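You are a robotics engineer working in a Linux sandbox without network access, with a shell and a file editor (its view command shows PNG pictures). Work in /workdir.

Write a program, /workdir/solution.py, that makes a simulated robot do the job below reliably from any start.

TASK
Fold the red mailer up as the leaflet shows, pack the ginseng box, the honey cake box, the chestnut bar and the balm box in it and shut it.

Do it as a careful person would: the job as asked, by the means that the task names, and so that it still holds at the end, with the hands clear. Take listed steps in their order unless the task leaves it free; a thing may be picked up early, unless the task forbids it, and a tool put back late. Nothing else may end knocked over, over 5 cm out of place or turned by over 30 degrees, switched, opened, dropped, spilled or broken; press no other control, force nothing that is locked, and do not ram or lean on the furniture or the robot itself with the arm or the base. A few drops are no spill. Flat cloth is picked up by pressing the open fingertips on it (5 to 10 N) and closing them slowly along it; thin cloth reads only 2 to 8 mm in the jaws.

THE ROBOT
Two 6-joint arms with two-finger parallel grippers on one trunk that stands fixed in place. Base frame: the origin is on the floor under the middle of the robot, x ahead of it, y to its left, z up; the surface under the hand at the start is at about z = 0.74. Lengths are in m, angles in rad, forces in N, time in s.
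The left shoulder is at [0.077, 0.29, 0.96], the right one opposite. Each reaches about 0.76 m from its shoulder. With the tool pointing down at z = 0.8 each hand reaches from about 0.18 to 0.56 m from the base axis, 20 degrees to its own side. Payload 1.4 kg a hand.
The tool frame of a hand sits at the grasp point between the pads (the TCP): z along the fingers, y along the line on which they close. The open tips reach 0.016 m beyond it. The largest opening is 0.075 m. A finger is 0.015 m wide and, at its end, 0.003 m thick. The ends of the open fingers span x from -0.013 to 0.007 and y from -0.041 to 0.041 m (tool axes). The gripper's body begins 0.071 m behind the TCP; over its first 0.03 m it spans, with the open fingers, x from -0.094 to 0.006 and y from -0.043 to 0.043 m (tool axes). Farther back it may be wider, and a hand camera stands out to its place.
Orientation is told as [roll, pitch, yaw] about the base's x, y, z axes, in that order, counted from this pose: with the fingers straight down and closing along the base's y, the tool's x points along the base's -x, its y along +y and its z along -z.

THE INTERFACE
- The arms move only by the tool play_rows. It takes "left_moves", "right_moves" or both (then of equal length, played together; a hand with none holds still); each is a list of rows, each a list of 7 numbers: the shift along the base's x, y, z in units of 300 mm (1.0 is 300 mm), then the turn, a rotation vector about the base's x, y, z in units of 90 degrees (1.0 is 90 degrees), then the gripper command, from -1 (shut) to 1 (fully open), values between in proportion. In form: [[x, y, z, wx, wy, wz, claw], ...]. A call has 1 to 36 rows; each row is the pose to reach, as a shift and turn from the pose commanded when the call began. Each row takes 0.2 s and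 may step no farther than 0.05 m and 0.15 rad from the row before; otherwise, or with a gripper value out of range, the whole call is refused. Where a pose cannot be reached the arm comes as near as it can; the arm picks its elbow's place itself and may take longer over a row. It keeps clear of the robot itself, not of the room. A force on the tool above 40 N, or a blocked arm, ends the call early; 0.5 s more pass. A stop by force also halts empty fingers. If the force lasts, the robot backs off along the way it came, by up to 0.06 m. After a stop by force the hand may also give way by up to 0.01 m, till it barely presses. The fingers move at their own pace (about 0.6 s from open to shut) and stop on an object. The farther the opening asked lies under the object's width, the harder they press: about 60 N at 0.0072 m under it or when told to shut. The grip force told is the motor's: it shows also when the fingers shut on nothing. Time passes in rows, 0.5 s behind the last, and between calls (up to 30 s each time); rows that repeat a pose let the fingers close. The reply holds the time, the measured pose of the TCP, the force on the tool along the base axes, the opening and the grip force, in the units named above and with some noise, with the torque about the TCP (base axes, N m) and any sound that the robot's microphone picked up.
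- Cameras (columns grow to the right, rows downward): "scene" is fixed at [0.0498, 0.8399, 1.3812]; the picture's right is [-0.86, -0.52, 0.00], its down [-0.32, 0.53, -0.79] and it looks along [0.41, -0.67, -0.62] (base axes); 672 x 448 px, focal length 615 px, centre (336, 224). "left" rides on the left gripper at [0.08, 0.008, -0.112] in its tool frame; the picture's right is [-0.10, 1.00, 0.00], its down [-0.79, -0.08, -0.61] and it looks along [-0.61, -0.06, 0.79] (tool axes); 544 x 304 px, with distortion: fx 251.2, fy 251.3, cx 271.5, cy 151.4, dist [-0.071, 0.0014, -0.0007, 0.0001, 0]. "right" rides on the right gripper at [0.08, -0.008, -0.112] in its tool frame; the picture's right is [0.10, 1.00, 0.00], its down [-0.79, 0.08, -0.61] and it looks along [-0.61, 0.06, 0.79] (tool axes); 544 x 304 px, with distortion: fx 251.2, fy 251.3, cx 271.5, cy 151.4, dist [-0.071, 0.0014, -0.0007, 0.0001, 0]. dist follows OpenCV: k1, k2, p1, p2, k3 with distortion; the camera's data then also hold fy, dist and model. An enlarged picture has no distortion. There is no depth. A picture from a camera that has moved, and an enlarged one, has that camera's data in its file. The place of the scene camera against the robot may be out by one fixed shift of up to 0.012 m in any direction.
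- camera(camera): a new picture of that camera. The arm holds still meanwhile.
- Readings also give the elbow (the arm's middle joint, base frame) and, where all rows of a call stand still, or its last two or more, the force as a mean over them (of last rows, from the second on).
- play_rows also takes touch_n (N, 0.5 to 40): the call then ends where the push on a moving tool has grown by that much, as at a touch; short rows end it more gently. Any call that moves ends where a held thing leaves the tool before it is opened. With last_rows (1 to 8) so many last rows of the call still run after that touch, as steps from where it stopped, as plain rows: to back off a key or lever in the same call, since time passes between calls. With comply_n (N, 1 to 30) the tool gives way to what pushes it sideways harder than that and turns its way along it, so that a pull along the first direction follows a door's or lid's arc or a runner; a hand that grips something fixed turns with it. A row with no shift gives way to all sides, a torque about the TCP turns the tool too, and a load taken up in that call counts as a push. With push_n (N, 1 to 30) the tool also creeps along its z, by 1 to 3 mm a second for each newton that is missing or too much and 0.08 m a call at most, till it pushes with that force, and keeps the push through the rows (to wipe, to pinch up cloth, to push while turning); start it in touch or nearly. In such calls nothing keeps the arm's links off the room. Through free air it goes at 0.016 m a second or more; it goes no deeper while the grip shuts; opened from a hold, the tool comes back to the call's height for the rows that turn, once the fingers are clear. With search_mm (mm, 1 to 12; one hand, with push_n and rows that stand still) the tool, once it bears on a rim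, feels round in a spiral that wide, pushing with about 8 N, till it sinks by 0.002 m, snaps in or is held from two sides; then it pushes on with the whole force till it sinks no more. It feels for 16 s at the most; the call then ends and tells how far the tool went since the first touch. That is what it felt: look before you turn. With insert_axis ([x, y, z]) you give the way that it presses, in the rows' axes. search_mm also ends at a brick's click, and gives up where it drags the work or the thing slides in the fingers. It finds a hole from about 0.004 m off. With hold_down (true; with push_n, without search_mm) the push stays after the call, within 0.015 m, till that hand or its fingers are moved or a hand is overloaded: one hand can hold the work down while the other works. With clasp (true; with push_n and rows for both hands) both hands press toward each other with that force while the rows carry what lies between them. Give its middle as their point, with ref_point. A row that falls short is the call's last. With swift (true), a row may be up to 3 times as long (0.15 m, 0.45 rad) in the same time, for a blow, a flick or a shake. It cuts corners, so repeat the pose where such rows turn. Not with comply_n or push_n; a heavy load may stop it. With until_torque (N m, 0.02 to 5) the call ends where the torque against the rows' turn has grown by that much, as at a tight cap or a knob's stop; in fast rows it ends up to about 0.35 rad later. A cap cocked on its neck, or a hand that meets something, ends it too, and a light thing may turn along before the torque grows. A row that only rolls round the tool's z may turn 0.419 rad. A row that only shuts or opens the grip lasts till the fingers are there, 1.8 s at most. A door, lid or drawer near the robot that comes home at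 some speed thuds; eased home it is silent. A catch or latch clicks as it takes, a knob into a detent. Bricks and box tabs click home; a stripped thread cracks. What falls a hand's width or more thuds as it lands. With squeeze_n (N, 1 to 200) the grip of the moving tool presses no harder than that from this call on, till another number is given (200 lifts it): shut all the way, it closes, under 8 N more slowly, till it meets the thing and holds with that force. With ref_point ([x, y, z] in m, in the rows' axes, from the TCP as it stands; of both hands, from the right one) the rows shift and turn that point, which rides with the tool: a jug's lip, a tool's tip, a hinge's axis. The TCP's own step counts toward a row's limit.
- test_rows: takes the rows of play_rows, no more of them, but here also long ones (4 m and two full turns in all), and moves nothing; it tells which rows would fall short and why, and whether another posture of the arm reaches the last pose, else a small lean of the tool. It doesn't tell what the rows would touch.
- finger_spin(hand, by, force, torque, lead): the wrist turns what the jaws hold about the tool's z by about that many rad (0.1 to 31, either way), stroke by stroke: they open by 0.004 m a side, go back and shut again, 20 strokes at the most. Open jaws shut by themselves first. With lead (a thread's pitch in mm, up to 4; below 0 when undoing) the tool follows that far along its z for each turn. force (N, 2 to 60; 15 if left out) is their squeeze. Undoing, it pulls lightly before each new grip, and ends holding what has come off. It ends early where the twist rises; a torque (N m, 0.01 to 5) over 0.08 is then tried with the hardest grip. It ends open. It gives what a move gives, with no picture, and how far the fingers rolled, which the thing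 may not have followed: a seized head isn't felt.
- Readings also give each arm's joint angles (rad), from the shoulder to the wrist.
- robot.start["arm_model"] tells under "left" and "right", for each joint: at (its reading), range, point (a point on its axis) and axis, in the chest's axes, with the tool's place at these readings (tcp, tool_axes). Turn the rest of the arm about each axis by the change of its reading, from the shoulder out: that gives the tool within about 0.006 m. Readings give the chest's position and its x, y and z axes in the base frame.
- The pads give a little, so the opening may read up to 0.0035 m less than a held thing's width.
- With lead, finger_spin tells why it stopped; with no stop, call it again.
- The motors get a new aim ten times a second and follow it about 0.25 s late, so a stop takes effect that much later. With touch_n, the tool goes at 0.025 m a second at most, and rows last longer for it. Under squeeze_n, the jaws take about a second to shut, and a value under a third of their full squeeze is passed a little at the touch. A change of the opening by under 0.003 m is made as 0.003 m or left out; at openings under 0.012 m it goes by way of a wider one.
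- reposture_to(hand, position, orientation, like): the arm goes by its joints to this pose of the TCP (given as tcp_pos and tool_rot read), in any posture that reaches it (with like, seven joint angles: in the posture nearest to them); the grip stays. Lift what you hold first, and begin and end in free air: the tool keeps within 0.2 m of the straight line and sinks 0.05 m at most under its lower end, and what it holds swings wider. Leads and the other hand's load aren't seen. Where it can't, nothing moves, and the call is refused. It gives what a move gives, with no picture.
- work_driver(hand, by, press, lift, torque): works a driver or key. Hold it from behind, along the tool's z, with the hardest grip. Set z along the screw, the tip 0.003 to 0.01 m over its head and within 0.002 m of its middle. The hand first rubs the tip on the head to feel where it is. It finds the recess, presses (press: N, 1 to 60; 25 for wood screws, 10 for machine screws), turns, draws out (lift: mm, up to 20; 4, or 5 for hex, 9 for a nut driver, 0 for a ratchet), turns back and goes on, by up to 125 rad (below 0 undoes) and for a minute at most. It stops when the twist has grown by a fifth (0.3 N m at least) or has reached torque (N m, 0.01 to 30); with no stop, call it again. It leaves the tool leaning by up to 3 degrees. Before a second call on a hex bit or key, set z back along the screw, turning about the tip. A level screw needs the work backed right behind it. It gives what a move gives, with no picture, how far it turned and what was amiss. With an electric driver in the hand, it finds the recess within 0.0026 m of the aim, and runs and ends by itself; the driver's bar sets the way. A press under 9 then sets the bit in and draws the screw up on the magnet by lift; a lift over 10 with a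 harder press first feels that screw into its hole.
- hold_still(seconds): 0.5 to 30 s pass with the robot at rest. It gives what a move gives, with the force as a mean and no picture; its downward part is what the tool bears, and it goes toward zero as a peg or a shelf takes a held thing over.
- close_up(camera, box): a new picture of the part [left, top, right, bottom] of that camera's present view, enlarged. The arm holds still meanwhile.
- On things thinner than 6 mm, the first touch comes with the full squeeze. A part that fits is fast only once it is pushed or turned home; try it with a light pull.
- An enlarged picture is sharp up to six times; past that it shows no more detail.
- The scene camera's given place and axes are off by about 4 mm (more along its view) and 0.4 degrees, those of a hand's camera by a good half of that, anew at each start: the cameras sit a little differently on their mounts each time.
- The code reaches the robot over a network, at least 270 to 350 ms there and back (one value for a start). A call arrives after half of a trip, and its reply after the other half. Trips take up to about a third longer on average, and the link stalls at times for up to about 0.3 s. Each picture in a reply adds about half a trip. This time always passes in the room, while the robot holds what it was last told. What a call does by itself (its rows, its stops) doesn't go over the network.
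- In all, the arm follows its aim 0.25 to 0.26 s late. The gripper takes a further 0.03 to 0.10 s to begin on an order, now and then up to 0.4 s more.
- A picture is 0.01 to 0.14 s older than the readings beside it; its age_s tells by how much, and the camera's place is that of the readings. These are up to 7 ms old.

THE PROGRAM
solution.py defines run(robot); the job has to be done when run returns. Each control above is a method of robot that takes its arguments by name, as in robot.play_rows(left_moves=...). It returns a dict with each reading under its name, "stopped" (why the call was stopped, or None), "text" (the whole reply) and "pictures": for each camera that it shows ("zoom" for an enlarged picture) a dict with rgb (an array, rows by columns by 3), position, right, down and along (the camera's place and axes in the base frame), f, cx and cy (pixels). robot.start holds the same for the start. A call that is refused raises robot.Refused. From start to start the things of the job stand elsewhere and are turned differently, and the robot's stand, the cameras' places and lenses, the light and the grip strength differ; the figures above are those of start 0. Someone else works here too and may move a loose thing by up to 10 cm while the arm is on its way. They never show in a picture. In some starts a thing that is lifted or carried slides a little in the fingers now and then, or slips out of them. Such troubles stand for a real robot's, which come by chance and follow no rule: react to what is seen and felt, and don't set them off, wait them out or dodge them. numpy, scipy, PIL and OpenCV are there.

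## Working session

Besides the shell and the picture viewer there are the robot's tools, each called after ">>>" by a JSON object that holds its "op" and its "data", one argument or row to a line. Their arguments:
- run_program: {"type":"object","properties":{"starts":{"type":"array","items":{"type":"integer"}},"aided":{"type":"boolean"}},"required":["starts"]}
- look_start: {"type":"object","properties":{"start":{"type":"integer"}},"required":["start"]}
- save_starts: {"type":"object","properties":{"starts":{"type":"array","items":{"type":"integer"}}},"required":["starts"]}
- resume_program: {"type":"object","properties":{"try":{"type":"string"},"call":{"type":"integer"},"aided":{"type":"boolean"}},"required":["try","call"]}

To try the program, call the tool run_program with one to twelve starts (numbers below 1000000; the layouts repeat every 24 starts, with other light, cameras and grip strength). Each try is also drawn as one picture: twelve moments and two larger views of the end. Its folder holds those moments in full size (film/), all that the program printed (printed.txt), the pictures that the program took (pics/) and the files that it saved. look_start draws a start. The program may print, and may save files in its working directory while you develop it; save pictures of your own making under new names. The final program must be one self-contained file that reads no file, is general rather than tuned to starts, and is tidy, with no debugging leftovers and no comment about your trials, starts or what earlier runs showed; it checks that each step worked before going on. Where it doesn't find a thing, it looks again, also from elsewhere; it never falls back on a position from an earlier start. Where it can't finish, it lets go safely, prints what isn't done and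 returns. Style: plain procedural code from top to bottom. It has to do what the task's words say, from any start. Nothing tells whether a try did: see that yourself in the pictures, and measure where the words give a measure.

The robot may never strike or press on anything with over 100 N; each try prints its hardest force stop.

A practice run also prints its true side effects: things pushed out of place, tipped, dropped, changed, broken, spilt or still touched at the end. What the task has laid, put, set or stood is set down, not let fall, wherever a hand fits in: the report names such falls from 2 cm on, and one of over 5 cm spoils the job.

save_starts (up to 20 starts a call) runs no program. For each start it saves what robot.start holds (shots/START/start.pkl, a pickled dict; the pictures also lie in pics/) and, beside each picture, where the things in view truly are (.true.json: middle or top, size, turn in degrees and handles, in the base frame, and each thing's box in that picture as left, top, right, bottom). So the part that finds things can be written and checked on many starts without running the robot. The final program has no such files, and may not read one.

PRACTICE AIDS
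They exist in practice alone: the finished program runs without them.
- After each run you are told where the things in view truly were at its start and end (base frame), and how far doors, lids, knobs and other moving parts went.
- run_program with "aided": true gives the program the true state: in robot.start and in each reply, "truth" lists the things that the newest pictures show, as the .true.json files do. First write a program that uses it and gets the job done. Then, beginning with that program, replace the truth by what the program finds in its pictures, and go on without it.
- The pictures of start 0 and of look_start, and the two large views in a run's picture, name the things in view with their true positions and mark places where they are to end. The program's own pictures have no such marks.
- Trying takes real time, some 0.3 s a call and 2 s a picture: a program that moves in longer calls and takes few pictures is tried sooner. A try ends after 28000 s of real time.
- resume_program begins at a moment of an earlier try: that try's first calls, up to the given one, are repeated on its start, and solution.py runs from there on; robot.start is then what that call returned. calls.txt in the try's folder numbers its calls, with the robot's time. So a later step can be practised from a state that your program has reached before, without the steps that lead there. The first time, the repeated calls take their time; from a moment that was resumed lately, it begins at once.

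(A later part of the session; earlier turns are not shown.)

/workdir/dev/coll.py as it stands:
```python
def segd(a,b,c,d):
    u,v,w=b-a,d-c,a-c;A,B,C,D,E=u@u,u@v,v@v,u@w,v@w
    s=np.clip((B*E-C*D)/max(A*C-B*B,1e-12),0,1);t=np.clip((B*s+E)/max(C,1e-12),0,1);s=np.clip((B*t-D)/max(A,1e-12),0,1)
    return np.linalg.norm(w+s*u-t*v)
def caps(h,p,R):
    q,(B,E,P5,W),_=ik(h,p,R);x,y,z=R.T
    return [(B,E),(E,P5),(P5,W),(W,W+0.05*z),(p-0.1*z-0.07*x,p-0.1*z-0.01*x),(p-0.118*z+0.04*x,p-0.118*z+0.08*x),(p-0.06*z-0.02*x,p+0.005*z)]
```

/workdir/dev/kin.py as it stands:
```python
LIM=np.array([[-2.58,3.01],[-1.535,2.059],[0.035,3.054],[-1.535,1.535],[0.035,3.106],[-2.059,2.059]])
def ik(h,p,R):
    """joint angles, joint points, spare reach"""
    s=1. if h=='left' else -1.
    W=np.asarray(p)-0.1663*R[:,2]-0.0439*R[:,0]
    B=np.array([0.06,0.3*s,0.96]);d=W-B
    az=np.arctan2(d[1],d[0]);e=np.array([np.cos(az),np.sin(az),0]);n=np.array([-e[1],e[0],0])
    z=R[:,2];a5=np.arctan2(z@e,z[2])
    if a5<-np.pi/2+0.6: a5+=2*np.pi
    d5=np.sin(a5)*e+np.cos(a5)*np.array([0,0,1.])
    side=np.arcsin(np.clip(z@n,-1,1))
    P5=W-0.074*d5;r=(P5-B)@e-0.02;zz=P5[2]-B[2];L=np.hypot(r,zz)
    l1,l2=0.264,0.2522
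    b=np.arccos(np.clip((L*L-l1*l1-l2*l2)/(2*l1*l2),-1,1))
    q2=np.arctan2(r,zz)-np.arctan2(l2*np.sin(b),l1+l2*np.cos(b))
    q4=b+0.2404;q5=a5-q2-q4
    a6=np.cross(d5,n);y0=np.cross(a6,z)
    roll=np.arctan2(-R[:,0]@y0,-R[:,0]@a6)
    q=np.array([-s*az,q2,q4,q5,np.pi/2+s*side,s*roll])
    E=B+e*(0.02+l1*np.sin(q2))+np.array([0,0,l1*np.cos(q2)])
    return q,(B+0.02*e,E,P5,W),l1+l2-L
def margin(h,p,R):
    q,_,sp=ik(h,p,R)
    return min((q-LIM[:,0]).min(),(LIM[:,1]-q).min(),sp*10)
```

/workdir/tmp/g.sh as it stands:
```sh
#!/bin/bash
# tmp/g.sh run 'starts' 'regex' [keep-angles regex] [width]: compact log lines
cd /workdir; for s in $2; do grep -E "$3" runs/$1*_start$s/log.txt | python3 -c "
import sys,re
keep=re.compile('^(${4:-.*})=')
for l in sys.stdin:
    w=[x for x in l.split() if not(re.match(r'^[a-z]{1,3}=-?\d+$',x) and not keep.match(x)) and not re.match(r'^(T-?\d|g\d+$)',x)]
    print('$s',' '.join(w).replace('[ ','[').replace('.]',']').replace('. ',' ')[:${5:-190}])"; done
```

```bash
cd /workdir; cat dev/part.py; cat dev/geo.py
```

```text
"""margins of single steps at chosen places: part(layout, place, folds, fn)"""
import sys;sys.argv=sys.argv[:1]
src=open('/workdir/dev/mock.py').read();M={'__name__':'m'};exec(src,M);G,S,L,Mock=M['G'],M['S'],M['L'],M['Mock']
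import numpy as np
G['dbg']=lambda *a:None
def part(i,place,fn,folds=None,places=None):
    lay=L[i];S.table,S.easel,S.items,S.pressing=lay['table'],lay['easel'],{},{};R=Mock(*place);G['start'](R);G['set_frame'](*place)
    S.folds=dict(folds or dict(front=82,back=82,lid=0));S.places={k:place for k in('ears','sides','lid','walls','prising')};S.places.update(places or {})
    fn();w=R.w
    print(i,np.round(np.multiply(place,(1e3,1e3,1))),' '.join(f'{k}={v:.0f}{"("+n+")" if n else ""}' for k,(v,n) in w.items()))
"""offline clearance checks: exec after src/*.py"""
import glob
for f in sorted(glob.glob('/workdir/src/1*.py')): exec(open(f).read())
exec(open('/workdir/dev/kin.py').read());exec(open('/workdir/dev/coll.py').read())
np.set_printoptions(precision=0,suppress=True,linewidth=200)
def _box(x,y,z,n=5):
    g=np.stack(np.meshgrid(np.linspace(*x,n),np.linspace(*y,n),np.linspace(*z,n)),-1).reshape(-1,3)
    return g
def hand_points(gap):
    "tool frame, mm, origin at the tips"
    P={}
    for k,sg in (('f+',1),('f-',-1)):
        q=[]
        for d in (0,8,16,24,32,40,48,56,64,72,80,87):
            lo=np.interp(d,(0,46,68,87),(-5.5,-48,-94,-94));th=np.interp(d,(0,27,70,87),(3,6,20,20))
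            for x in np.linspace(lo,6,6): q+=[(x,sg*gap/2,-d),(x,sg*min(gap/2+th,max(43,gap/2+3+d*.05)),-d)]
        q=np.array(q);P[k]=q[q[:,2]>-20];P['s'+k[1]]=q[q[:,2]<-20]
    P['body']=_box((-94,6),(-43,43),(-117,-87),8)
    a=np.linspace(0,6.28,16);P['wrist']=np.array([(-44+38*np.cos(t),38*np.sin(t),-z) for t in a for z in np.arange(120,225,12)])
    P['cam']=np.vstack([_box((73,97),(-20,20),(-146,-122),3),_box((0,75),(-12,12),(-140,-120),6)])
    return P
def poly_dist(Q,poly):
    poly=np.array(poly,float);a=poly;b=np.roll(poly,-1,0);e=b-a;d=Q[:,None,:2]-a[None]
    t=np.clip((d*e).sum(2)/(e*e).sum(1),0,1);edge=np.linalg.norm(d-t[...,None]*e,axis=2).min(1)
    cr=e[:,0]*d[...,1]-e[:,1]*d[...,0];inside=(cr>=0).all(1)|(cr<=0).all(1)
    return np.hypot(np.where(inside,0,edge),Q[:,2]-1.5)-1.5
def clear(wp,folds,skip=()):
    "min distance per (hand part, panel); wp = at(...) waypoint"
    p,R,gap=wp;out={};o=local(p+TIP*R[:,2]);Rl=S.axes.T@R;poses=panel_poses(folds)
    for part,Q in hand_points(gap or 0).items():
        Q=o+Q@Rl.T;out[part,'table']=Q[:,2].min()
        for n,(A,t) in poses.items(): out[part,n]=poly_dist((Q-t)@A,PANELS[n][3]).min()
    return {k:v for k,v in out.items() if not any(k[1]==s or (k[0][0],k[1])==s or k==s for s in skip)}
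def worst(c,n=2): return ' '.join(f"{k[0]}/{k[1]}={v:.0f}" for k,v in sorted(c.items(),key=lambda x:x[1])[:n])
def kin(h,wp):
    "joint margin deg, spare reach mm, slab mm"
    q,_,sp=ik(h,wp[0],wp[1]);m=np.minimum(q-LIM[:,0],LIM[:,1]-q);C=caps(h,wp[0],wp[1])
    slab=min((np.hypot(max(P[0]-.161,0),max(P[2]-.876,0))-r)*1e3 for i,r in ((2,.066),(3,.044),(4,.04),(5,.018)) for P in C[i])
    return np.degrees(m.min()),m.argmin()+1,sp*1e3,slab
def arms(l,r):
    A,B=caps('left',*l[:2]),caps('right',*r[:2]);rr=[.06,.075,.072,.046,.04,.018,.012]
    return min((segd(*A[i],*B[j])-rr[i]-rr[j]+(.03 if max(i,j)<2 else 0))*1e3 for i in range(7) for j in range(7))
def ks(h,wp): m,j,sp,sl=kin(h,wp);return f"J{j}:{m:.0f} reach{sp:.0f} slab{sl:.0f}"
def ori(lu,lv,roll):
    "lean (deg) of the hand toward +u, +v; roll: direction of straight edge, 0 = toward robot (-v), 90 = +u"
    return tool((-tan(lu),-tan(lv),-1),(sin(roll),-cos(roll),0))
def score(h,wp,F,skip,other=None,cap=25):
    m,j,sp,sl=kin(h,wp);c=min(min(v*(3 if k[0][0]=='s' and ('f',k[1]) in skip and v>0 else 1) for k,v in clear(wp,f,skip).items()) for f in (F if isinstance(F,list) else [F]))
    a=99 if other is None else arms(wp,other) if h=='left' else arms(other,wp)
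    return min(c,cap,m*1.5,sp,sl,a),c,m,sp,sl,a
def search(h,cases,lus,lvs,rolls,gap=0,n=4,finger=0):
    "cases: (point,folds,skip,other)"
    out=[]
    for lu in lus:
        for lv in lvs:
            for r in rolls:
                R=ori(lu,lv,r)
                if min(kin(h,at(c[0],R,gap,finger))[0] for c in cases)<5: continue
                s=np.array([score(h,at(p,R,gap,finger),F,sk,o) for p,F,sk,o in cases]).min(0);out.append((s[0]-.002*(abs(lu)+abs(lv)),lu,lv,r,s))
    for o in sorted(out,key=lambda x:-x[0])[:n]: print('  lu,lv,roll',o[1:4],'clear,J,reach,slab,arms',o[4][1:])
def path_search(h,cases,grid,lim=(16,16,46),gap=0,finger=0):
    G=np.array(grid);T=[]
    for p,F,sk,o in cases:
        T.append([score(h,at(p,ori(*g),gap,finger),F,sk,o)[0] if kin(h,at(p,ori(*g),gap,finger))[0]>5 else -99 for g in G])
    D=np.abs(G[:,None]-G[None]);ok=(D<=lim).all(2);cost=(D/lim).sum(2)*.3
    val=np.array(T[0],float);pen=np.zeros(len(G));back=[]
    for t in T[1:]:
        m=np.where(ok,np.minimum(val[None,:],np.array(t)[:,None])-pen[None,:]-cost,-999);j=m.argmax(1);back.append(j)
        val,pen=np.minimum(val[j],t),pen[j]+cost[np.arange(len(G)),j]
    i=(val-pen).argmax();seq=[i]
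    for j in back[::-1]: seq.append(j[seq[-1]])
    for c,i,t in zip(cases,seq[::-1],T): wp=at(c[0],ori(*G[i]),gap,finger);print(' ',np.round(c[0]),G[i],round(t[i]),worst(clear(wp,c[1][-1] if isinstance(c[1],list) else c[1],c[2])),ks(h,wp))
import functools
_HP={}
def fast(wp,poses,names,ear=None,lowtip=True):
    "min clearance of the hand to the named panels (+ shaft to table); and of the shaft to the pushed panel"
    p,R,gap=wp;g=round(gap or 0)
    if g not in _HP:
        P=hand_points(g);_HP[g]=np.vstack([P[k] for k in('f+','f-')]),np.vstack([v for k,v in P.items() if k[0]!='f'])
    o=local(p+TIP*R[:,2]);Rl=S.axes.T@R;F,B=[o+Q@Rl.T for Q in _HP[g]];A=np.vstack([F,B]);c=B[:,2].min()-3;e=99
    for ps in poses:
        for n in names:
            Q=((B if lowtip and n in('back','front') else A)-ps[n][1])@ps[n][0];Q=Q[np.abs(Q[:,2])<35]
            if len(Q): c=min(c,poly_dist(Q,PANELS[n][3]).min())
        if ear:
            Q=(B-ps[ear][1])@ps[ear][0];Q=Q[np.abs(Q[:,2])<35]
            if len(Q): e=min(e,poly_dist(Q,PANELS[ear][3]).min())
    return c,e
def anneal(f,x,sig,n=1500,seed=0):
    rng=np.random.default_rng(seed);x=np.array(x,float);best=f(x)
    for i in range(n):
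        y=x+rng.normal(size=x.shape)*sig*(rng.random(x.shape)<.3)*rng.choice([.25,.6,1.5]);v=f(y)
        if v>best: best,x=v,y
    return best,x
```

```bash
cd /workdir; tmp/g.sh 058 '1 22' '^(\(|eased #.* l\[.* r\[|down #[0-9]+ l\[ ?[0-9]+ -?[0-9]+ [5-9][0-9]\]|pressed #[0-9]+ l\[ ?[23][0-9] )' 'l|tf|bw|llw|rlw' 200 | awk 'NR<=60'; 
```

```text
1 (10, 54, 99) #525 l[28 55 225] lag[-0 -5 -2] F[-0.9 0.2 0.7] o74.6 r[38 75 41] lag[-0 -1 1] F[0.8 1.2 -0.8] bw=91 l=10 rlw=94 tf=48 |M[-1 -1 1] 1
1 (10, 54, 99) #526 l[29 49 224] lag[-1 -6 -3] F[-1.3 -0.8 -1.2] o74.6 r[38 74 41] lag[-0 -0 1] F[-0.2 0.9 -1 ] bw=91 l=11 rlw=94 tf=48 |M[-1 -2 2] 1
1 (21, 66, 99) #527 l[29 19 200] lag[-1 -4 -3] F[-0.4 1.5 2.7] o74.6 r[38 74 41] lag[-0 -0 1] F[0.1 0.8 -1.2] bw=91 llw=95 l=24 rlw=94 tf=57 |M[-1 -2 1] 1
1 (31, 78, 20) #528 l[29 -10 172] lag[-1 1 -3] F[-0.1 -0.7 3.9] o59.5 r[38 74 41] lag[-0 -0 1] F[-0.2 0.4 -0.1] bw=91 llw=95 l=35 rlw=94 tf=64 |M[-1 -2 1] 1
1 (31, 78, 20) #529 l[28 -10 170] lag[-0 5 -1] F[-2 -2 2.8] o59.5 r[38 74 41] lag[-0 -0 1] F[-0 0.6 0.2] bw=91 llw=95 l=36 rlw=94 tf=66 |M[-1 -2 1] 1
1 (31, 78, 20) #530 l[27 -8 170] lag[1 8 1] F[-2.6 -2.6 3.7] o59.6 r[38 74 41] lag[-0 -0 1] F[-0.1 1.1 -0.6] bw=91 llw=95 l=36 rlw=94 tf=66 |M[-1 -2 1] 1
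1 (38, 90, 8) #531 l[27 -20 152] lag[1 12 -0] F[-0.9 -3.4 3.5] o52.0 r[38 75 41] lag[-0 -1 1] F[0.1 1.3 -1.7] bw=91 llw=95 l=43 rlw=94 tf=75 |M[0 -1 1] 1
1 (43, 102, 2) #532 l[27 -27 133] lag[1 19 3] F[0.2 -3.5 4.1] o46.7 r[37 77 41] lag[1 -3 1] F[-1 2.5 -0.7] bw=91 l=51 rlw=94 tf=82 |M[-1 2 1] 1
1 (43, 102, 2) #533 l[27 -20 136] lag[1 22 4] F[-0.3 -6.1 2.6] o46.8 r[37 79 40] lag[1 -5 2] F[-0.2 3.2 -0.3] bw=91 l=49 rlw=94 tf=88 |M[-0 4 1] 1
1 (43, 102, 2) #534 l[27 -15 137] lag[1 21 4] F[-1.4 -5.4 3.8] o46.7 r[37 79 40] lag[1 -5 2] F[0.8 1.9 0.3] bw=90 l=47 rlw=94 tf=98 |M[-0 4 1] 1
1 (48, 112) #535 l[27 -16 124] lag[1 18 6] F[-1.1 -5.5 3.5] o41.4 r[38 81 40] lag[0 -7 2] F[-0.5 1.5 -0.8] bw=90 l=54 rlw=94 tf=114 |M[-0 6 1] 0
1 (55, 116) #536 l[27 -20 112] lag[1 17 8] F[-1.2 -4.5 2.1] o41.4 r[37 82 40] lag[1 -8 2] F[0.1 3.6 -0.7] bw=90 l=61 rlw=94 tf=118 |M[-0 7 1] 0
1 (62, 116) #537 l[27 -23 101] lag[1 15 8] F[-0.1 -5.4 2.8] o41.4 r[37 82 40] lag[1 -8 2] F[-0.7 4.2 -0.5] bw=90 l=67 rlw=94 tf=119 |M[-0 7 1] 0
1 (67, 114) #538 l[27 -22 94] lag[1 12 6] F[0.4 -4.7 2.9] o44.7 r[37 82 40] lag[1 -8 2] F[-0.5 1.8 -0.5] bw=90 l=68 rlw=94 tf=118 |M[-1 8 1] 0
1 (71, 111) #539 l[27 -22 86] lag[1 8 4] F[-1 -4.2 1.9] o49.7 r[38 82 40] lag[0 -8 2] F[0.3 2.5 -0.2] bw=90 l=70 rlw=94 tf=116 |M[-1 8 1] 0
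1 eased #540 l[28 -43 91] lag[-4 -12 -5] F[-0.2 0.2 2.9] o75.0 r[38 76 38] lag[-1 1 2] F[-0 0.4 -0.6] bw=91 l=67 rlw=94 tf=102 |M[-0 -1 1] 0
1 down #541 l[28 -50 64] lag[-4 -8 -4] F[0.6 0.6 3 ] o75.0 bw=91 l=87 rlw=94 tf=92 |M[-0 -1 1] 0
1 pressed #546 l[23 -50 58] lag[-12 -13 -10] F[0.3 -1.4 10.3] o75.0 bw=91 l=91 rlw=94 tf=89 |M[-0 -1 1] 0
22 (10, 54, 99) #491 l[29 54 225] lag[-1 -5 -3] F[0.2 1.4 1 ] o74.5 r[39 75 42] lag[-1 -1 0] F[-0.8 1 -0.8] bw=91 l=10 rlw=93 tf=46 |M[1 -2 1] 0
22 (10, 54, 99) #492 l[29 50 225] lag[-1 -6 -4] F[-2.2 0.8 0.6] o74.5 r[39 75 42] lag[-1 -1 0] F[-0.4 1.5 -1 ] bw=91 l=10 rlw=93 tf=47 |M[1 -2 1] 0
22 (21, 66, 99) #493 l[29 21 199] lag[-1 -5 -4] F[-0.5 0.1 2.6] o74.5 r[39 75 42] lag[-1 -1 0] F[0.8 0.7 -0.5] bw=91 llw=95 l=22 rlw=93 tf=61 |M[1 -2 1] 0
22 (31, 78, 20) #494 l[29 -10 170] lag[-1 -0 -2] F[-1.3 -1.1 2.6] o59.8 r[39 75 42] lag[-1 -1 0] F[-0.2 1.6 0 ] bw=91 llw=95 l=35 rlw=93 tf=65 |M[1 -2 1] 0
22 (31, 78, 20) #495 l[28 -10 170] lag[-0 4 -1] F[-0.5 -2.1 2.1] o59.8 r[39 75 42] lag[-1 -1 0] F[-0.2 1.1 -1.1] bw=91 llw=95 l=35 rlw=93 tf=66 |M[1 -2 1] 0
22 (31, 78, 20) #496 l[27 -8 171] lag[1 7 0] F[-0.3 0.4 4.2] o59.8 r[39 75 42] lag[-1 -1 0] F[0.3 0.6 -0.7] bw=91 llw=95 l=34 rlw=93 tf=66 |M[1 -2 1] 0
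22 (38, 90, 8) #497 l[27 -20 151] lag[1 11 0] F[-1.5 -2.1 4.4] o51.8 r[39 75 42] lag[-1 -1 0] F[-0.2 0.8 -0.1] bw=91 llw=95 l=42 rlw=93 tf=76 |M[1 -1 1] 0
22 (43, 102, 2) #498 l[27 -25 135] lag[1 16 2] F[-1.8 -4.7 3.1] o46.5 r[39 76 42] lag[-1 -2 -0] F[0.2 1.7 1.2] bw=91 l=48 rlw=93 tf=86 |M[1 0 1] 0
22 (43, 102, 2) #499 l[27 -20 136] lag[1 17 3] F[0.3 -3.7 3.4] o46.5 r[38 78 42] lag[-0 -4 -0] F[-0.7 2.6 0.1] bw=91 l=46 rlw=93 tf=93 |M[1 2 1] 1
22 (48, 112) #500 l[27 -18 124] lag[1 15 5] F[0.2 -3.8 3.8] o40.9 r[38 79 42] lag[-0 -5 0] F[-0.6 1.3 0.1] bw=91 l=52 rlw=93 tf=112 |M[1 4 1] 0
22 (55, 116) #501 l[27 -22 112] lag[1 14 7] F[1 -3.4 2.2] o40.9 r[38 80 42] lag[-0 -6 0] F[-0.3 2.6 0.4] bw=91 l=58 rlw=93 tf=116 |M[1 4 1] 0
22 (62, 116) #502 l[27 -25 103] lag[1 13 6] F[0.6 -4.3 3.3] o40.9 r[38 80 42] lag[-0 -6 0] F[-0.5 3.7 0.2] bw=91 l=63 rlw=93 tf=117 |M[1 5 1] 0
22 (67, 114) #503 l[27 -22 93] lag[1 8 4] F[-0.1 -3.1 1.4] o45.5 r[38 80 42] lag[-0 -6 0] F[0.2 2.5 -0.3] bw=91 l=63 rlw=93 tf=120 |M[1 5 1] 0
22 (67, 114) #504 l[28 -23 95] lag[0 3 2] F[-0.3 -1.8 0.4] o45.8 r[38 80 42] lag[-0 -6 0] F[-0.1 2.4 -0.8] bw=91 l=63 rlw=93 tf=119 |M[1 5 1] 0
22 (67, 114) #505 l[28 -24 94] lag[-0 -0 -1] F[-1.5 -0.7 1.3] o45.8 r[38 80 42] lag[-0 -6 0] F[-0.5 2.5 0 ] bw=91 l=62 rlw=93 tf=118 |M[1 5 1] 0
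22 (71, 111) #506 l[28 -28 86] lag[-0 -1 -2] F[-1.7 -0.5 2.3] o48.6 r[39 80 42] lag[-1 -6 0] F[0 2.3 0 ] bw=91 l=67 rlw=93 tf=113 |M[1 5 1] 0
22 eased #507 l[28 -48 91] lag[-4 -10 -5] F[-0.3 1.4 0.7] o74.9 r[39 77 43] lag[-1 0 -1] F[0.5 0.4 0.2] bw=91 l=66 rlw=93 tf=72 |M[2 -3 1] 0
22 down #508 l[28 -55 65] lag[-4 -6 -5] F[-0.9 0.4 6.9] o74.9 bw=91 l=86 rlw=93 tf=59 |M[2 -3 1] 0
22 pressed #512 l[25 -56 62] lag[-17 -21 -11] F[-0.1 -0.2 10 ] o74.9 bw=91 l=87 rlw=93 tf=51 |M[2 -3 1] 0
22 (38, 90, 8) #526 l[29 -15 151] lag[-1 0 -1] F[0.4 -2 -0.6] o52.2 r[39 74 42] lag[-1 0 0] F[-0.5 1.3 -0.7] llw=95 l=54 rlw=93 tf=64 |M[1 -2 1] 1
22 (43, 102, 2) #527 l[27 -23 136] lag[1 2 0] F[0.6 -0.7 0 ] o46.2 r[39 74 42] lag[-1 -0 -0] F[0.1 2.5 0.2] llw=95 l=59 rlw=93 tf=64 |M[1 -2 1] 1
22 (48, 112) #528 l[27 -31 124] lag[1 9 3] F[0.7 -2 0.8] o40.6 r[39 75 42] lag[-1 -1 -0] F[0.1 0.8 -0.5] llw=95 l=67 rlw=93 tf=64 |M[1 -1 1] -0
22 (48, 112) #529 l[28 -17 128] lag[-0 3 1] F[0.8 1 0.9] o40.3 r[39 76 42] lag[-1 -2 -0] F[0 0.9 0 ] llw=95 l=64 rlw=93 tf=64 |M[-0 0 1] -0
22 (48, 112) #530 l[28 -18 128] lag[-0 -2 -0] F[-0.9 -0.9 0.7] o40.3 r[39 76 42] lag[-1 -2 -0] F[0.4 0.8 -0.9] llw=95 l=64 rlw=93 tf=64 |M[-0 0 1] -0
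22 (55, 116) #531 l[28 -25 114] lag[-0 -2 -1] F[0.9 0.9 0.5] o40.3 r[39 75 42] lag[-1 -1 -0] F[-0.2 0.7 0.1] llw=95 l=71 rlw=93 tf=64 |M[-0 0 1] -0
22 (62, 116) #532 l[28 -30 102] lag[-0 -3 -2] F[0.4 0.5 1.3] o43.0 r[39 75 42] lag[-1 -1 -0] F[0.4 0.2 0.1] llw=95 l=77 rlw=93 tf=64 |M[1 0 1] -0
22 (67, 114) #533 l[28 -32 93] lag[-0 -3 -3] F[-0.8 0.6 1.7] o46.2 r[39 75 42] lag[-1 -1 -0] F[-0.7 1.4 -0.1] llw=95 l=82 rlw=93 tf=64 |M[1 0 1] -0
22 (71, 111) #534 l[29 -33 85] lag[-1 -3 -4] F[-0.9 -0.2 4.2] o49.0 r[39 75 42] lag[-1 -1 -0] F[-0.4 -0 0.4] llw=95 l=86 rlw=93 tf=59 |M[1 0 1] -0
22 eased #535 l[26 -55 88] lag[-2 -4 -1] F[-1 -1 0.3] o74.9 r[39 77 43] lag[-0 0 -1] F[-1.1 0.3 0.7] llw=95 l=71 rlw=93 tf=59 |M[1 -3 1] -0
22 down #536 l[26 -59 65] lag[-1 -2 -4] F[-2.2 -2.5 10.3] o74.5 llw=95 l=86 rlw=93 tf=55 |M[1 -3 1] -0
22 pressed #539 l[23 -59 63] lag[-12 -12 -9] F[-0.3 -2.5 12.3] o74.9 llw=95 l=87 rlw=93 tf=48 |M[1 -3 1] -0
22 (31, 78, 20) #553 l[28 -4 171] lag[-0 -0 1] F[0.3 -0.4 -0.2] o58.8 r[38 73 43] lag[-0 1 -1] F[-0.2 -0 -0.3] llw=95 l=55 rlw=93 tf=61 |M[1 -2 1] 0
22 (38, 90, 8) #554 l[28 -16 152] lag[-0 -1 -1] F[0.5 0.4 -0.5] o51.8 r[38 73 43] lag[-0 1 -1] F[0.2 0.2 -0.2] llw=95 l=55 rlw=93 tf=61 |M[1 -2 1] 0
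22 (43, 102, 2) #555 l[28 -24 135] lag[-0 2 1] F[0.8 0.2 1.4] o47.3 r[38 73 43] lag[-0 1 -1] F[-0.6 0.5 -0.3] llw=95 l=59 rlw=93 tf=61 |M[1 -2 1] 0
22 (48, 112) #556 l[28 -31 124] lag[0 9 4] F[0.6 -1.7 2.2] o41.6 r[38 74 42] lag[0 -0 -0] F[0.1 1.9 -1 ] llw=95 l=67 rlw=93 tf=61 |M[1 -1 1] 0
22 (48, 112) #557 l[27 -19 128] lag[1 5 2] F[-1.1 -1 0.1] o41.3 r[38 75 43] lag[0 -1 -1] F[-0.2 0.7 -0.9] llw=94 l=64 rlw=93 tf=61 |M[1 -1 1] 0
22 (55, 116) #558 l[28 -22 116] lag[-0 -1 -0] F[0.5 1.3 0.4] o41.3 r[38 75 43] lag[0 -1 -1] F[-0.6 1.1 -1.3] llw=94 l=70 rlw=93 tf=61 |M[1 -1 1] 0
22 (55, 116) #559 l[28 -24 115] lag[-0 -3 -2] F[-0.3 0.8 -0.2] o41.3 r[38 75 43] lag[0 -1 -1] F[0.6 1.3 -0.6] llw=94 l=70 rlw=93 tf=61 |M[1 -1 1] 0
22 (62, 116) #560 l[29 -31 102] lag[-1 -4 -2] F[-1.5 0.3 0.7] o41.3 r[38 75 43] lag[0 -1 -1] F[0.4 1 0 ] llw=94 l=77 rlw=93 tf=61 |M[1 -1 1] 0
22 (67, 114) #561 l[29 -33 93] lag[-1 -3 -3] F[0 0.7 0.5] o44.1 r[38 75 43] lag[0 -1 -1] F[0.3 0.7 -0.6] llw=94 l=82 rlw=93 tf=61 |M[1 -1 1] 0
22 (71, 111) #562 l[29 -33 86] lag[-1 -4 -4] F[-0.7 -0.6 4.7] o50.0 r[38 75 43] lag[0 -1 -1] F[-0.4 0.6 -0.3] llw=94 l=86 rlw=93 tf=59 |M[1 -1 1] 0
22 eased #563 l[25 -55 88] lag[-1 -3 -1] F[-0.2 -0.6 0.8] o74.9 r[38 77 44] lag[-0 0 -2] F[-0.2 -0.2 -0.6] llw=94 l=71 rlw=93 tf=59 |M[2 -6 1] 0
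```

```bash
cd /workdir; tmp/g.sh 058 '1 3 5 10 12 15 2 17 18 22' '^(held #[0-9]+ [lr]\[[^]]*\] lag[^l]*$)' 'llw|rlw' 120; tmp/g.sh 058 '1 3 5 10 12 15 2 17 18 22' '^== (fold_wings|shut)' 'l|tf|bw|llw|rlw' 120
```

```text
1 == fold_wings_and_flap t1163 #518 llw=95 rlw=94 tf=45 |M[-1 -0 1] 1
1 == shut t1235 #553 llw=95 rlw=94 |M[-0 -0 1] 0
3 == fold_wings_and_flap t1070 #472 llw=96 rlw=96 tf=44 |M[-1 -0 1] -1
3 == shut t1141 #506 llw=96 rlw=98 |M[1 3 1] -0
5 == fold_wings_and_flap t1134 #496 llw=99 rlw=94 tf=44 |M[0 1 1] -0
5 == shut t1205 #532 llw=102 rlw=94 |M[0 2 1] 0
10 == fold_wings_and_flap t1173 #503 llw=95 l=-1 rlw=99 tf=46 |M[1 0 1] 0
10 == shut t1242 #536 llw=95 rlw=101 |M[3 1 1] -0
12 == fold_wings_and_flap t1232 #522 llw=98 rlw=96 tf=46 |M[-3 0 1] 0
12 == shut t1307 #558 llw=98 rlw=96 |M[0 -0 1] -1
15 == fold_wings_and_flap t1053 #478 llw=93 rlw=95 tf=45 |M[-1 2 1] -1
15 == shut t1127 #516 llw=93 rlw=94 |M[-1 1 1] 0
2 == fold_wings_and_flap t1198 #517 llw=103 l=-1 rlw=95 tf=46 |M[-2 -1 1] 0
2 == shut t1270 #553 llw=121 rlw=94 |M[0 1 1] 0
17 == fold_wings_and_flap t1076 #469 llw=94 rlw=95 tf=45 |M[-1 1 1] 0
17 == shut t1150 #506 llw=94 rlw=98 |M[-0 2 1] 0
18 == fold_wings_and_flap t1187 #528 llw=95 l=-1 rlw=95 tf=46 |M[2 -2 1] 1
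18 == shut t1261 #565 llw=95 rlw=95 |M[2 -1 1] 0
22 == fold_wings_and_flap t1114 #484 llw=95 rlw=93 tf=45 |M[-1 -1 1] -0
```

```bash
cd /workdir; tmp/g.sh 058 '1 3 5 10 12 15 2 17 18 22' '^(45|90|122|held) #[345][0-9][0-9] ' 'llw|rlw|l' 120 | awk '{s=$1; t=$2; $1="";$3=""; if(t=="45") printf "\n%s", s; gsub(/F\[[^]]*\]/,""); gsub(/\|M/,"M"); printf " |%s", $0}' | cut -c1-330; echo; grep sight runs/058_start6/log.txt | tail -8
```

```text
1 | 45  r[132 33 125] lag[-2 -7 1]  rlw=34 M[-0 -2 2] -1 tilt1 | 90  r[104 31 123] lag[-3 -2 3]  rlw=82 M[-0 -2 1] -1 | 122  r[85 37 123] lag[-10 2 7]  rlw=115 M[-1 -1 1] 0 | held  r[59 56 118] lag[-3 4 5]  l=-4 rlw=158 M[-1 -1 1] 0
1 | 45  l[-132 35 125] lag[2 -6 1]  llw=34 M[-1 -2 2] 2 tilt1 | 90  l[-104 33 124] lag[3 -3 2]  llw=86 M[-1 -2 2] 2 | 122  l[-85 39 123] lag[9 2 7]  llw=117 M[-1 -1 2] 1 | held  l[-59 57 119] lag[1 4 4]  llw=159 l=-4 M[-1 0 1] 1
3 | 45  r[132 34 124] lag[-2 -7 2]  rlw=38 M[2 -1 2] -1 tilt1 | 90  r[104 32 123] lag[-3 -3 3]  rlw=88 M[2 -1 2] -1 | 122  r[83 37 123] lag[-9 3 7]  l=-2 rlw=120 M[2 -0 2] 0 | held  r[60 56 119] lag[-1 3 4]  l=-4 rlw=161 M[2 -0 1] 0
3 | 45  l[-133 35 125] lag[3 -7 1]  llw=36 M[-2 -2 2] 0 | 90  l[-104 34 124] lag[4 -3 3]  llw=87 M[-2 -2 2] 0 | 122  l[-84 39 123] lag[9 2 7]  llw=118 l=-1 M[-1 -1 2] -1 | held  l[-59 59 119] lag[1 3 4]  llw=162 l=-4 M[-1 -1 1] -1
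5 | 45  r[133 34 125] lag[-3 -7 1]  rlw=38 M[2 -1 2] 0 tilt1 | 90  r[104 32 125] lag[-3 -2 1]  rlw=85 M[2 -1 2] 0 | 122  r[84 39 124] lag[-10 2 6]  rlw=117 M[2 -0 2] 0 | held  r[59 56 119] lag[-2 4 4]  l=-4 rlw=157 M[2 -0 1] 0
5 | 45  l[-133 34 124] lag[3 -6 2]  llw=39 M[-0 0 3] -0 tilt1 | 90  l[-104 33 124] lag[3 -3 2]  llw=84 M[1 0 2] -0 | 122  l[-84 41 124] lag[9 0 6]  llw=118 M[1 0 2] -0 | held  l[-59 57 118] lag[2 4 5]  llw=158 l=-4 M[1 0 1] -0
5 | 45  l[-131 27 126] lag[1 1 0]  llw=94 M[2 -1 2] 0 | 90  l[-101 29 127] lag[0 0 -1]  llw=94 M[2 -1 2] 0 | 122  l[-79 39 126] lag[4 2 4]  llw=123 l=-1 M[2 -1 2] 0 | held  l[-59 60 119] lag[1 4 4]  llw=166 l=-4 M[2 0 1] 0
10 | 45  r[133 35 124] lag[-2 -7 2]  rlw=40 M[2 -1 2] 0 | 90  r[103 33 124] lag[-2 -2 2]  rlw=88 M[2 -1 2] 0 | 122  r[83 38 123] lag[-9 3 7]  l=-2 rlw=119 M[2 -1 1] 0 | held  r[60 56 119] lag[-2 4 4]  l=-4 rlw=159 M[2 -0 1] 0
10 | 45  r[130 29 126] lag[-0 -0 -0]  rlw=95 M[-1 0 1] 0 | 90  r[101 31 126] lag[-0 -0 0]  rlw=95 M[-1 0 1] 0 | 122  r[77 40 128] lag[-3 2 3]  l=-1 rlw=127 M[-1 0 1] 0 | held  r[58 61 119] lag[-1 3 4]  l=-4 rlw=165 M[-1 0 1] 0
10 | 45  l[-132 32 125] lag[2 -4 1]  llw=42 M[1 1 2] 0 | 90  l[-104 32 124] lag[3 -2 2]  llw=84 M[1 1 2] 0 | 122  l[-82 39 124] lag[7 2 6]  llw=118 l=-2 M[1 1 1] 0 | held  l[-59 58 118] lag[1 4 5]  llw=160 l=-4 M[1 1 1] 0
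12 | 45  r[132 34 125] lag[-2 -7 1]  rlw=39 M[2 -0 2] -1 | 90  r[104 31 124] lag[-3 -2 2]  rlw=87 M[2 -0 2] -1 | 122  r[83 37 124] lag[-9 3 7]  l=-2 rlw=120 M[1 -0 1] 0 | held  r[59 57 118] lag[-1 2 5]  l=-4 rlw=162 M[1 1 1] 0
12 | 45  l[-133 33 125] lag[3 -4 2]  llw=41 M[-1 1 2] 0 | 90  l[-103 32 125] lag[3 -2 2]  llw=87 M[-1 1 1] 0 | 122  l[-85 39 123] lag[9 2 7]  llw=119 l=-1 M[-1 1 1] 0 | held  l[-59 58 120] lag[1 4 3]  llw=161 l=-4 M[-1 1 1] 0
12 | 45  l[-132 29 127] lag[2 -0 -1]  llw=96 M[4 3 1] -0 | 90  l[-101 29 127] lag[1 1 -1]  llw=96 M[4 3 1] -0 | 122  l[-79 40 128] lag[3 2 2]  llw=120 l=-1 M[4 3 1] -0 | held  l[-58 62 119] lag[2 4 4]  llw=163 l=-4 M[4 3 1] -0
15 | 45  r[133 33 125] lag[-2 -6 1]  rlw=37 M[-0 -2 2] -1 tilt1 | 90  r[104 33 124] lag[-3 -3 3]  rlw=85 M[-0 -2 2] -1 | 122  r[84 38 123] lag[-10 2 7]  l=-2 rlw=118 M[-0 -1 2] 0 | held  r[60 57 118] lag[-2 4 5]  l=-4 rlw=160 M[-0 -1 1] 0
15 | 45  l[-131 37 126] lag[1 -8 0]  llw=20 M[-4 -3 3] 2 tilt2 | 90  l[-106 47 127] lag[5 -16 -0]  llw=9 l=12 M[-4 -3 3] 2 tilt1 | 122  l[-97 55 130] lag[22 -13 -1]  llw=98 l=13 M[-0 -1 3] 0 tilt1 | held  l[-78 66 128] lag[36 -16 -5]  llw=119 l=13 M[15 0 1] -5
15 | 45  l[-130 24 126] lag[-0 -0 -0]  llw=70 rlw=95 M[-1 3 1] -0 | 90  l[-101 26 125] lag[0 -0 1]  llw=90 l=1 M[-1 3 1] -0 | 122  l[-80 35 126] lag[4 1 4]  llw=118 M[-1 3 1] -0 | held  l[-58 56 119] lag[2 3 4]  llw=156 l=-4 M[-1 3 1] -0
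2 | 45  r[132 37 124] lag[-2 -9 2]  rlw=26 M[3 -3 3] -2 tilt1 | 90  r[109 47 122] lag[-8 -17 4]  rlw=40 M[2 -3 2] -2 tilt1 | 122  r[99 53 127] lag[-25 -12 3]  l=11 rlw=96 M[-2 -5 2] -1 | held  r[78 65 128] lag[-36 -17 -5]  l=6 rlw=113 M[-18 -5 1] 4
2 | 45  r[131 23 125] lag[-1 0 1]  rlw=66 M[-2 -0 1] -0 | 90  r[102 26 124] lag[-1 -0 2]  rlw=88 M[-2 -0 1] -0 | 122  r[82 35 125] lag[-8 1 6]  l=-1 rlw=118 M[-2 -0 1] -0 | held  r[58 56 119] lag[-2 3 4]  l=-4 rlw=159 M[-2 -0 1] -0
2 | 45  l[-131 32 125] lag[1 -5 1]  llw=43 M[-3 -1 2] 0 | 90  l[-104 31 124] lag[3 -1 2]  llw=86 M[-3 -1 1] 0 | 122  l[-83 39 124] lag[7 2 6]  llw=118 l=-1 M[-2 0 1] -1 | held  l[-59 56 118] lag[2 4 5]  llw=158 l=-4 M[-2 0 1] -1
2 | 45  l[-130 29 126] lag[0 -0 0]  llw=94 rlw=95 M[-3 -1 1] 0 | 90  l[-101 31 126] lag[0 -0 0]  llw=94 l=-1 M[-3 -1 1] 0 | 122  l[-77 39 126] lag[2 2 4]  llw=129 l=-1 M[-3 -1 1] 0 | held  l[-56 62 120] lag[1 3 3]  llw=170 l=-4 M[-2 -0 1] 0
2 | 45  l[-130 30 126] lag[0 -1 -0]  llw=102 M[-3 -0 1] 0 | 90  l[-100 31 125] lag[-1 0 1]  llw=102 M[-3 -0 1] 0 | 122  l[-77 40 127] lag[2 2 3]  llw=130 l=-1 M[-2 -0 1] 0 | held  l[-58 64 119] lag[1 3 4]  llw=172 l=-3 M[-2 -0 1] 0
17 | 45  r[132 32 123] lag[-1 -6 2]  rlw=40 M[1 -1 2] -0 | 90  r[103 31 123] lag[-2 -2 3]  rlw=86 M[1 -1 2] -0 | 122  r[83 36 123] lag[-9 2 7]  l=-2 rlw=118 M[0 -1 2] -0 | held  r[60 57 119] lag[-3 3 4]  l=-4 rlw=160 M[0 -1 1] -0
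17 | 45  l[-132 34 125] lag[2 -6 1]  llw=42 M[-1 1 2] -0 tilt1 | 90  l[-103 32 123] lag[2 -2 3]  llw=89 M[-1 1 2] -0 | 122  l[-83 39 123] lag[8 2 6]  llw=119 M[-1 1 2] -0 | held  l[-60 58 120] lag[2 4 3]  llw=158 l=-4 M[-1 2 1] -0
18 | 45  r[133 34 124] lag[-2 -7 1]  rlw=37 M[3 -2 2] 0 tilt1 | 90  r[103 31 124] lag[-3 -1 2]  rlw=90 M[3 -2 2] 0 | 122  r[82 38 124] lag[-8 2 7]  l=-2 rlw=122 M[2 0 1] 1 | held  r[60 57 119] lag[-3 3 4]  l=-4 rlw=160 M[2 0 1] 1
18 | 45  l[-133 32 125] lag[3 -5 1]  llw=41 M[0 0 2] 0 | 90  l[-104 32 123] lag[3 -3 3]  llw=84 M[0 0 2] 0 | 122  l[-83 39 122] lag[7 1 8]  llw=119 l=-1 M[0 0 1] 0 | held  l[-59 56 117] lag[2 5 6]  llw=159 l=-4 M[0 0 1] 0
22 | 45  r[133 32 125] lag[-2 -6 1]  rlw=41 M[1 -2 2] 0 | 90  r[103 32 123] lag[-2 -2 3]  rlw=84 M[1 -2 1] 0 | 122  r[83 38 123] lag[-9 2 7]  l=-1 rlw=117 M[1 -2 1] 0 | held  r[60 55 119] lag[-2 4 4]  l=-4 rlw=156 M[1 -2 1] 0
22 | 45  l[-132 33 125] lag[1 -6 1]  llw=41 M[-1 -2 2] 1 | 90  l[-103 32 124] lag[2 -3 2]  llw=86 M[-1 -2 1] 1 | 122  l[-83 38 124] lag[7 2 6]  llw=117 l=-1 M[-1 -2 2] -0 | held  l[-59 58 120] lag[2 3 3]  llw=159 l=-4 M[-1 -1 1] -0

sight #34 hone 0.50 0.15 at [622.  177.3 283.2] err [ 2.2 -4.7  0.2] z9 tilt0
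sight #36 hone 0.22 0.20 at [622.  175.7 283.2] err [ 0.6 -4.4  0.2] z9 tilt0
sight #38 hone 0.60 0.18 at [621.7 176.  283.2] err [ 1.  -4.1  0.2] z9 tilt0
sight #54 hone 0.23 0.05 at [551.3 365.  409.8] err [201.   21.7 -53.2] z9 tilt0
sight #56 hone 0.25 0.20 at [619.3 190.3 114. ] err [15.5 -5.1 11. ] z9 tilt0
sight #58 hone 0.46 0.20 at [621.7 176.3 283.2] err [ 1.3 -4.2  0.2] z9 tilt0
sight #60 hone 0.11 0.14 at [616.7 188.3 114. ] err [14.1 -2.  11. ] z9 tilt0
```

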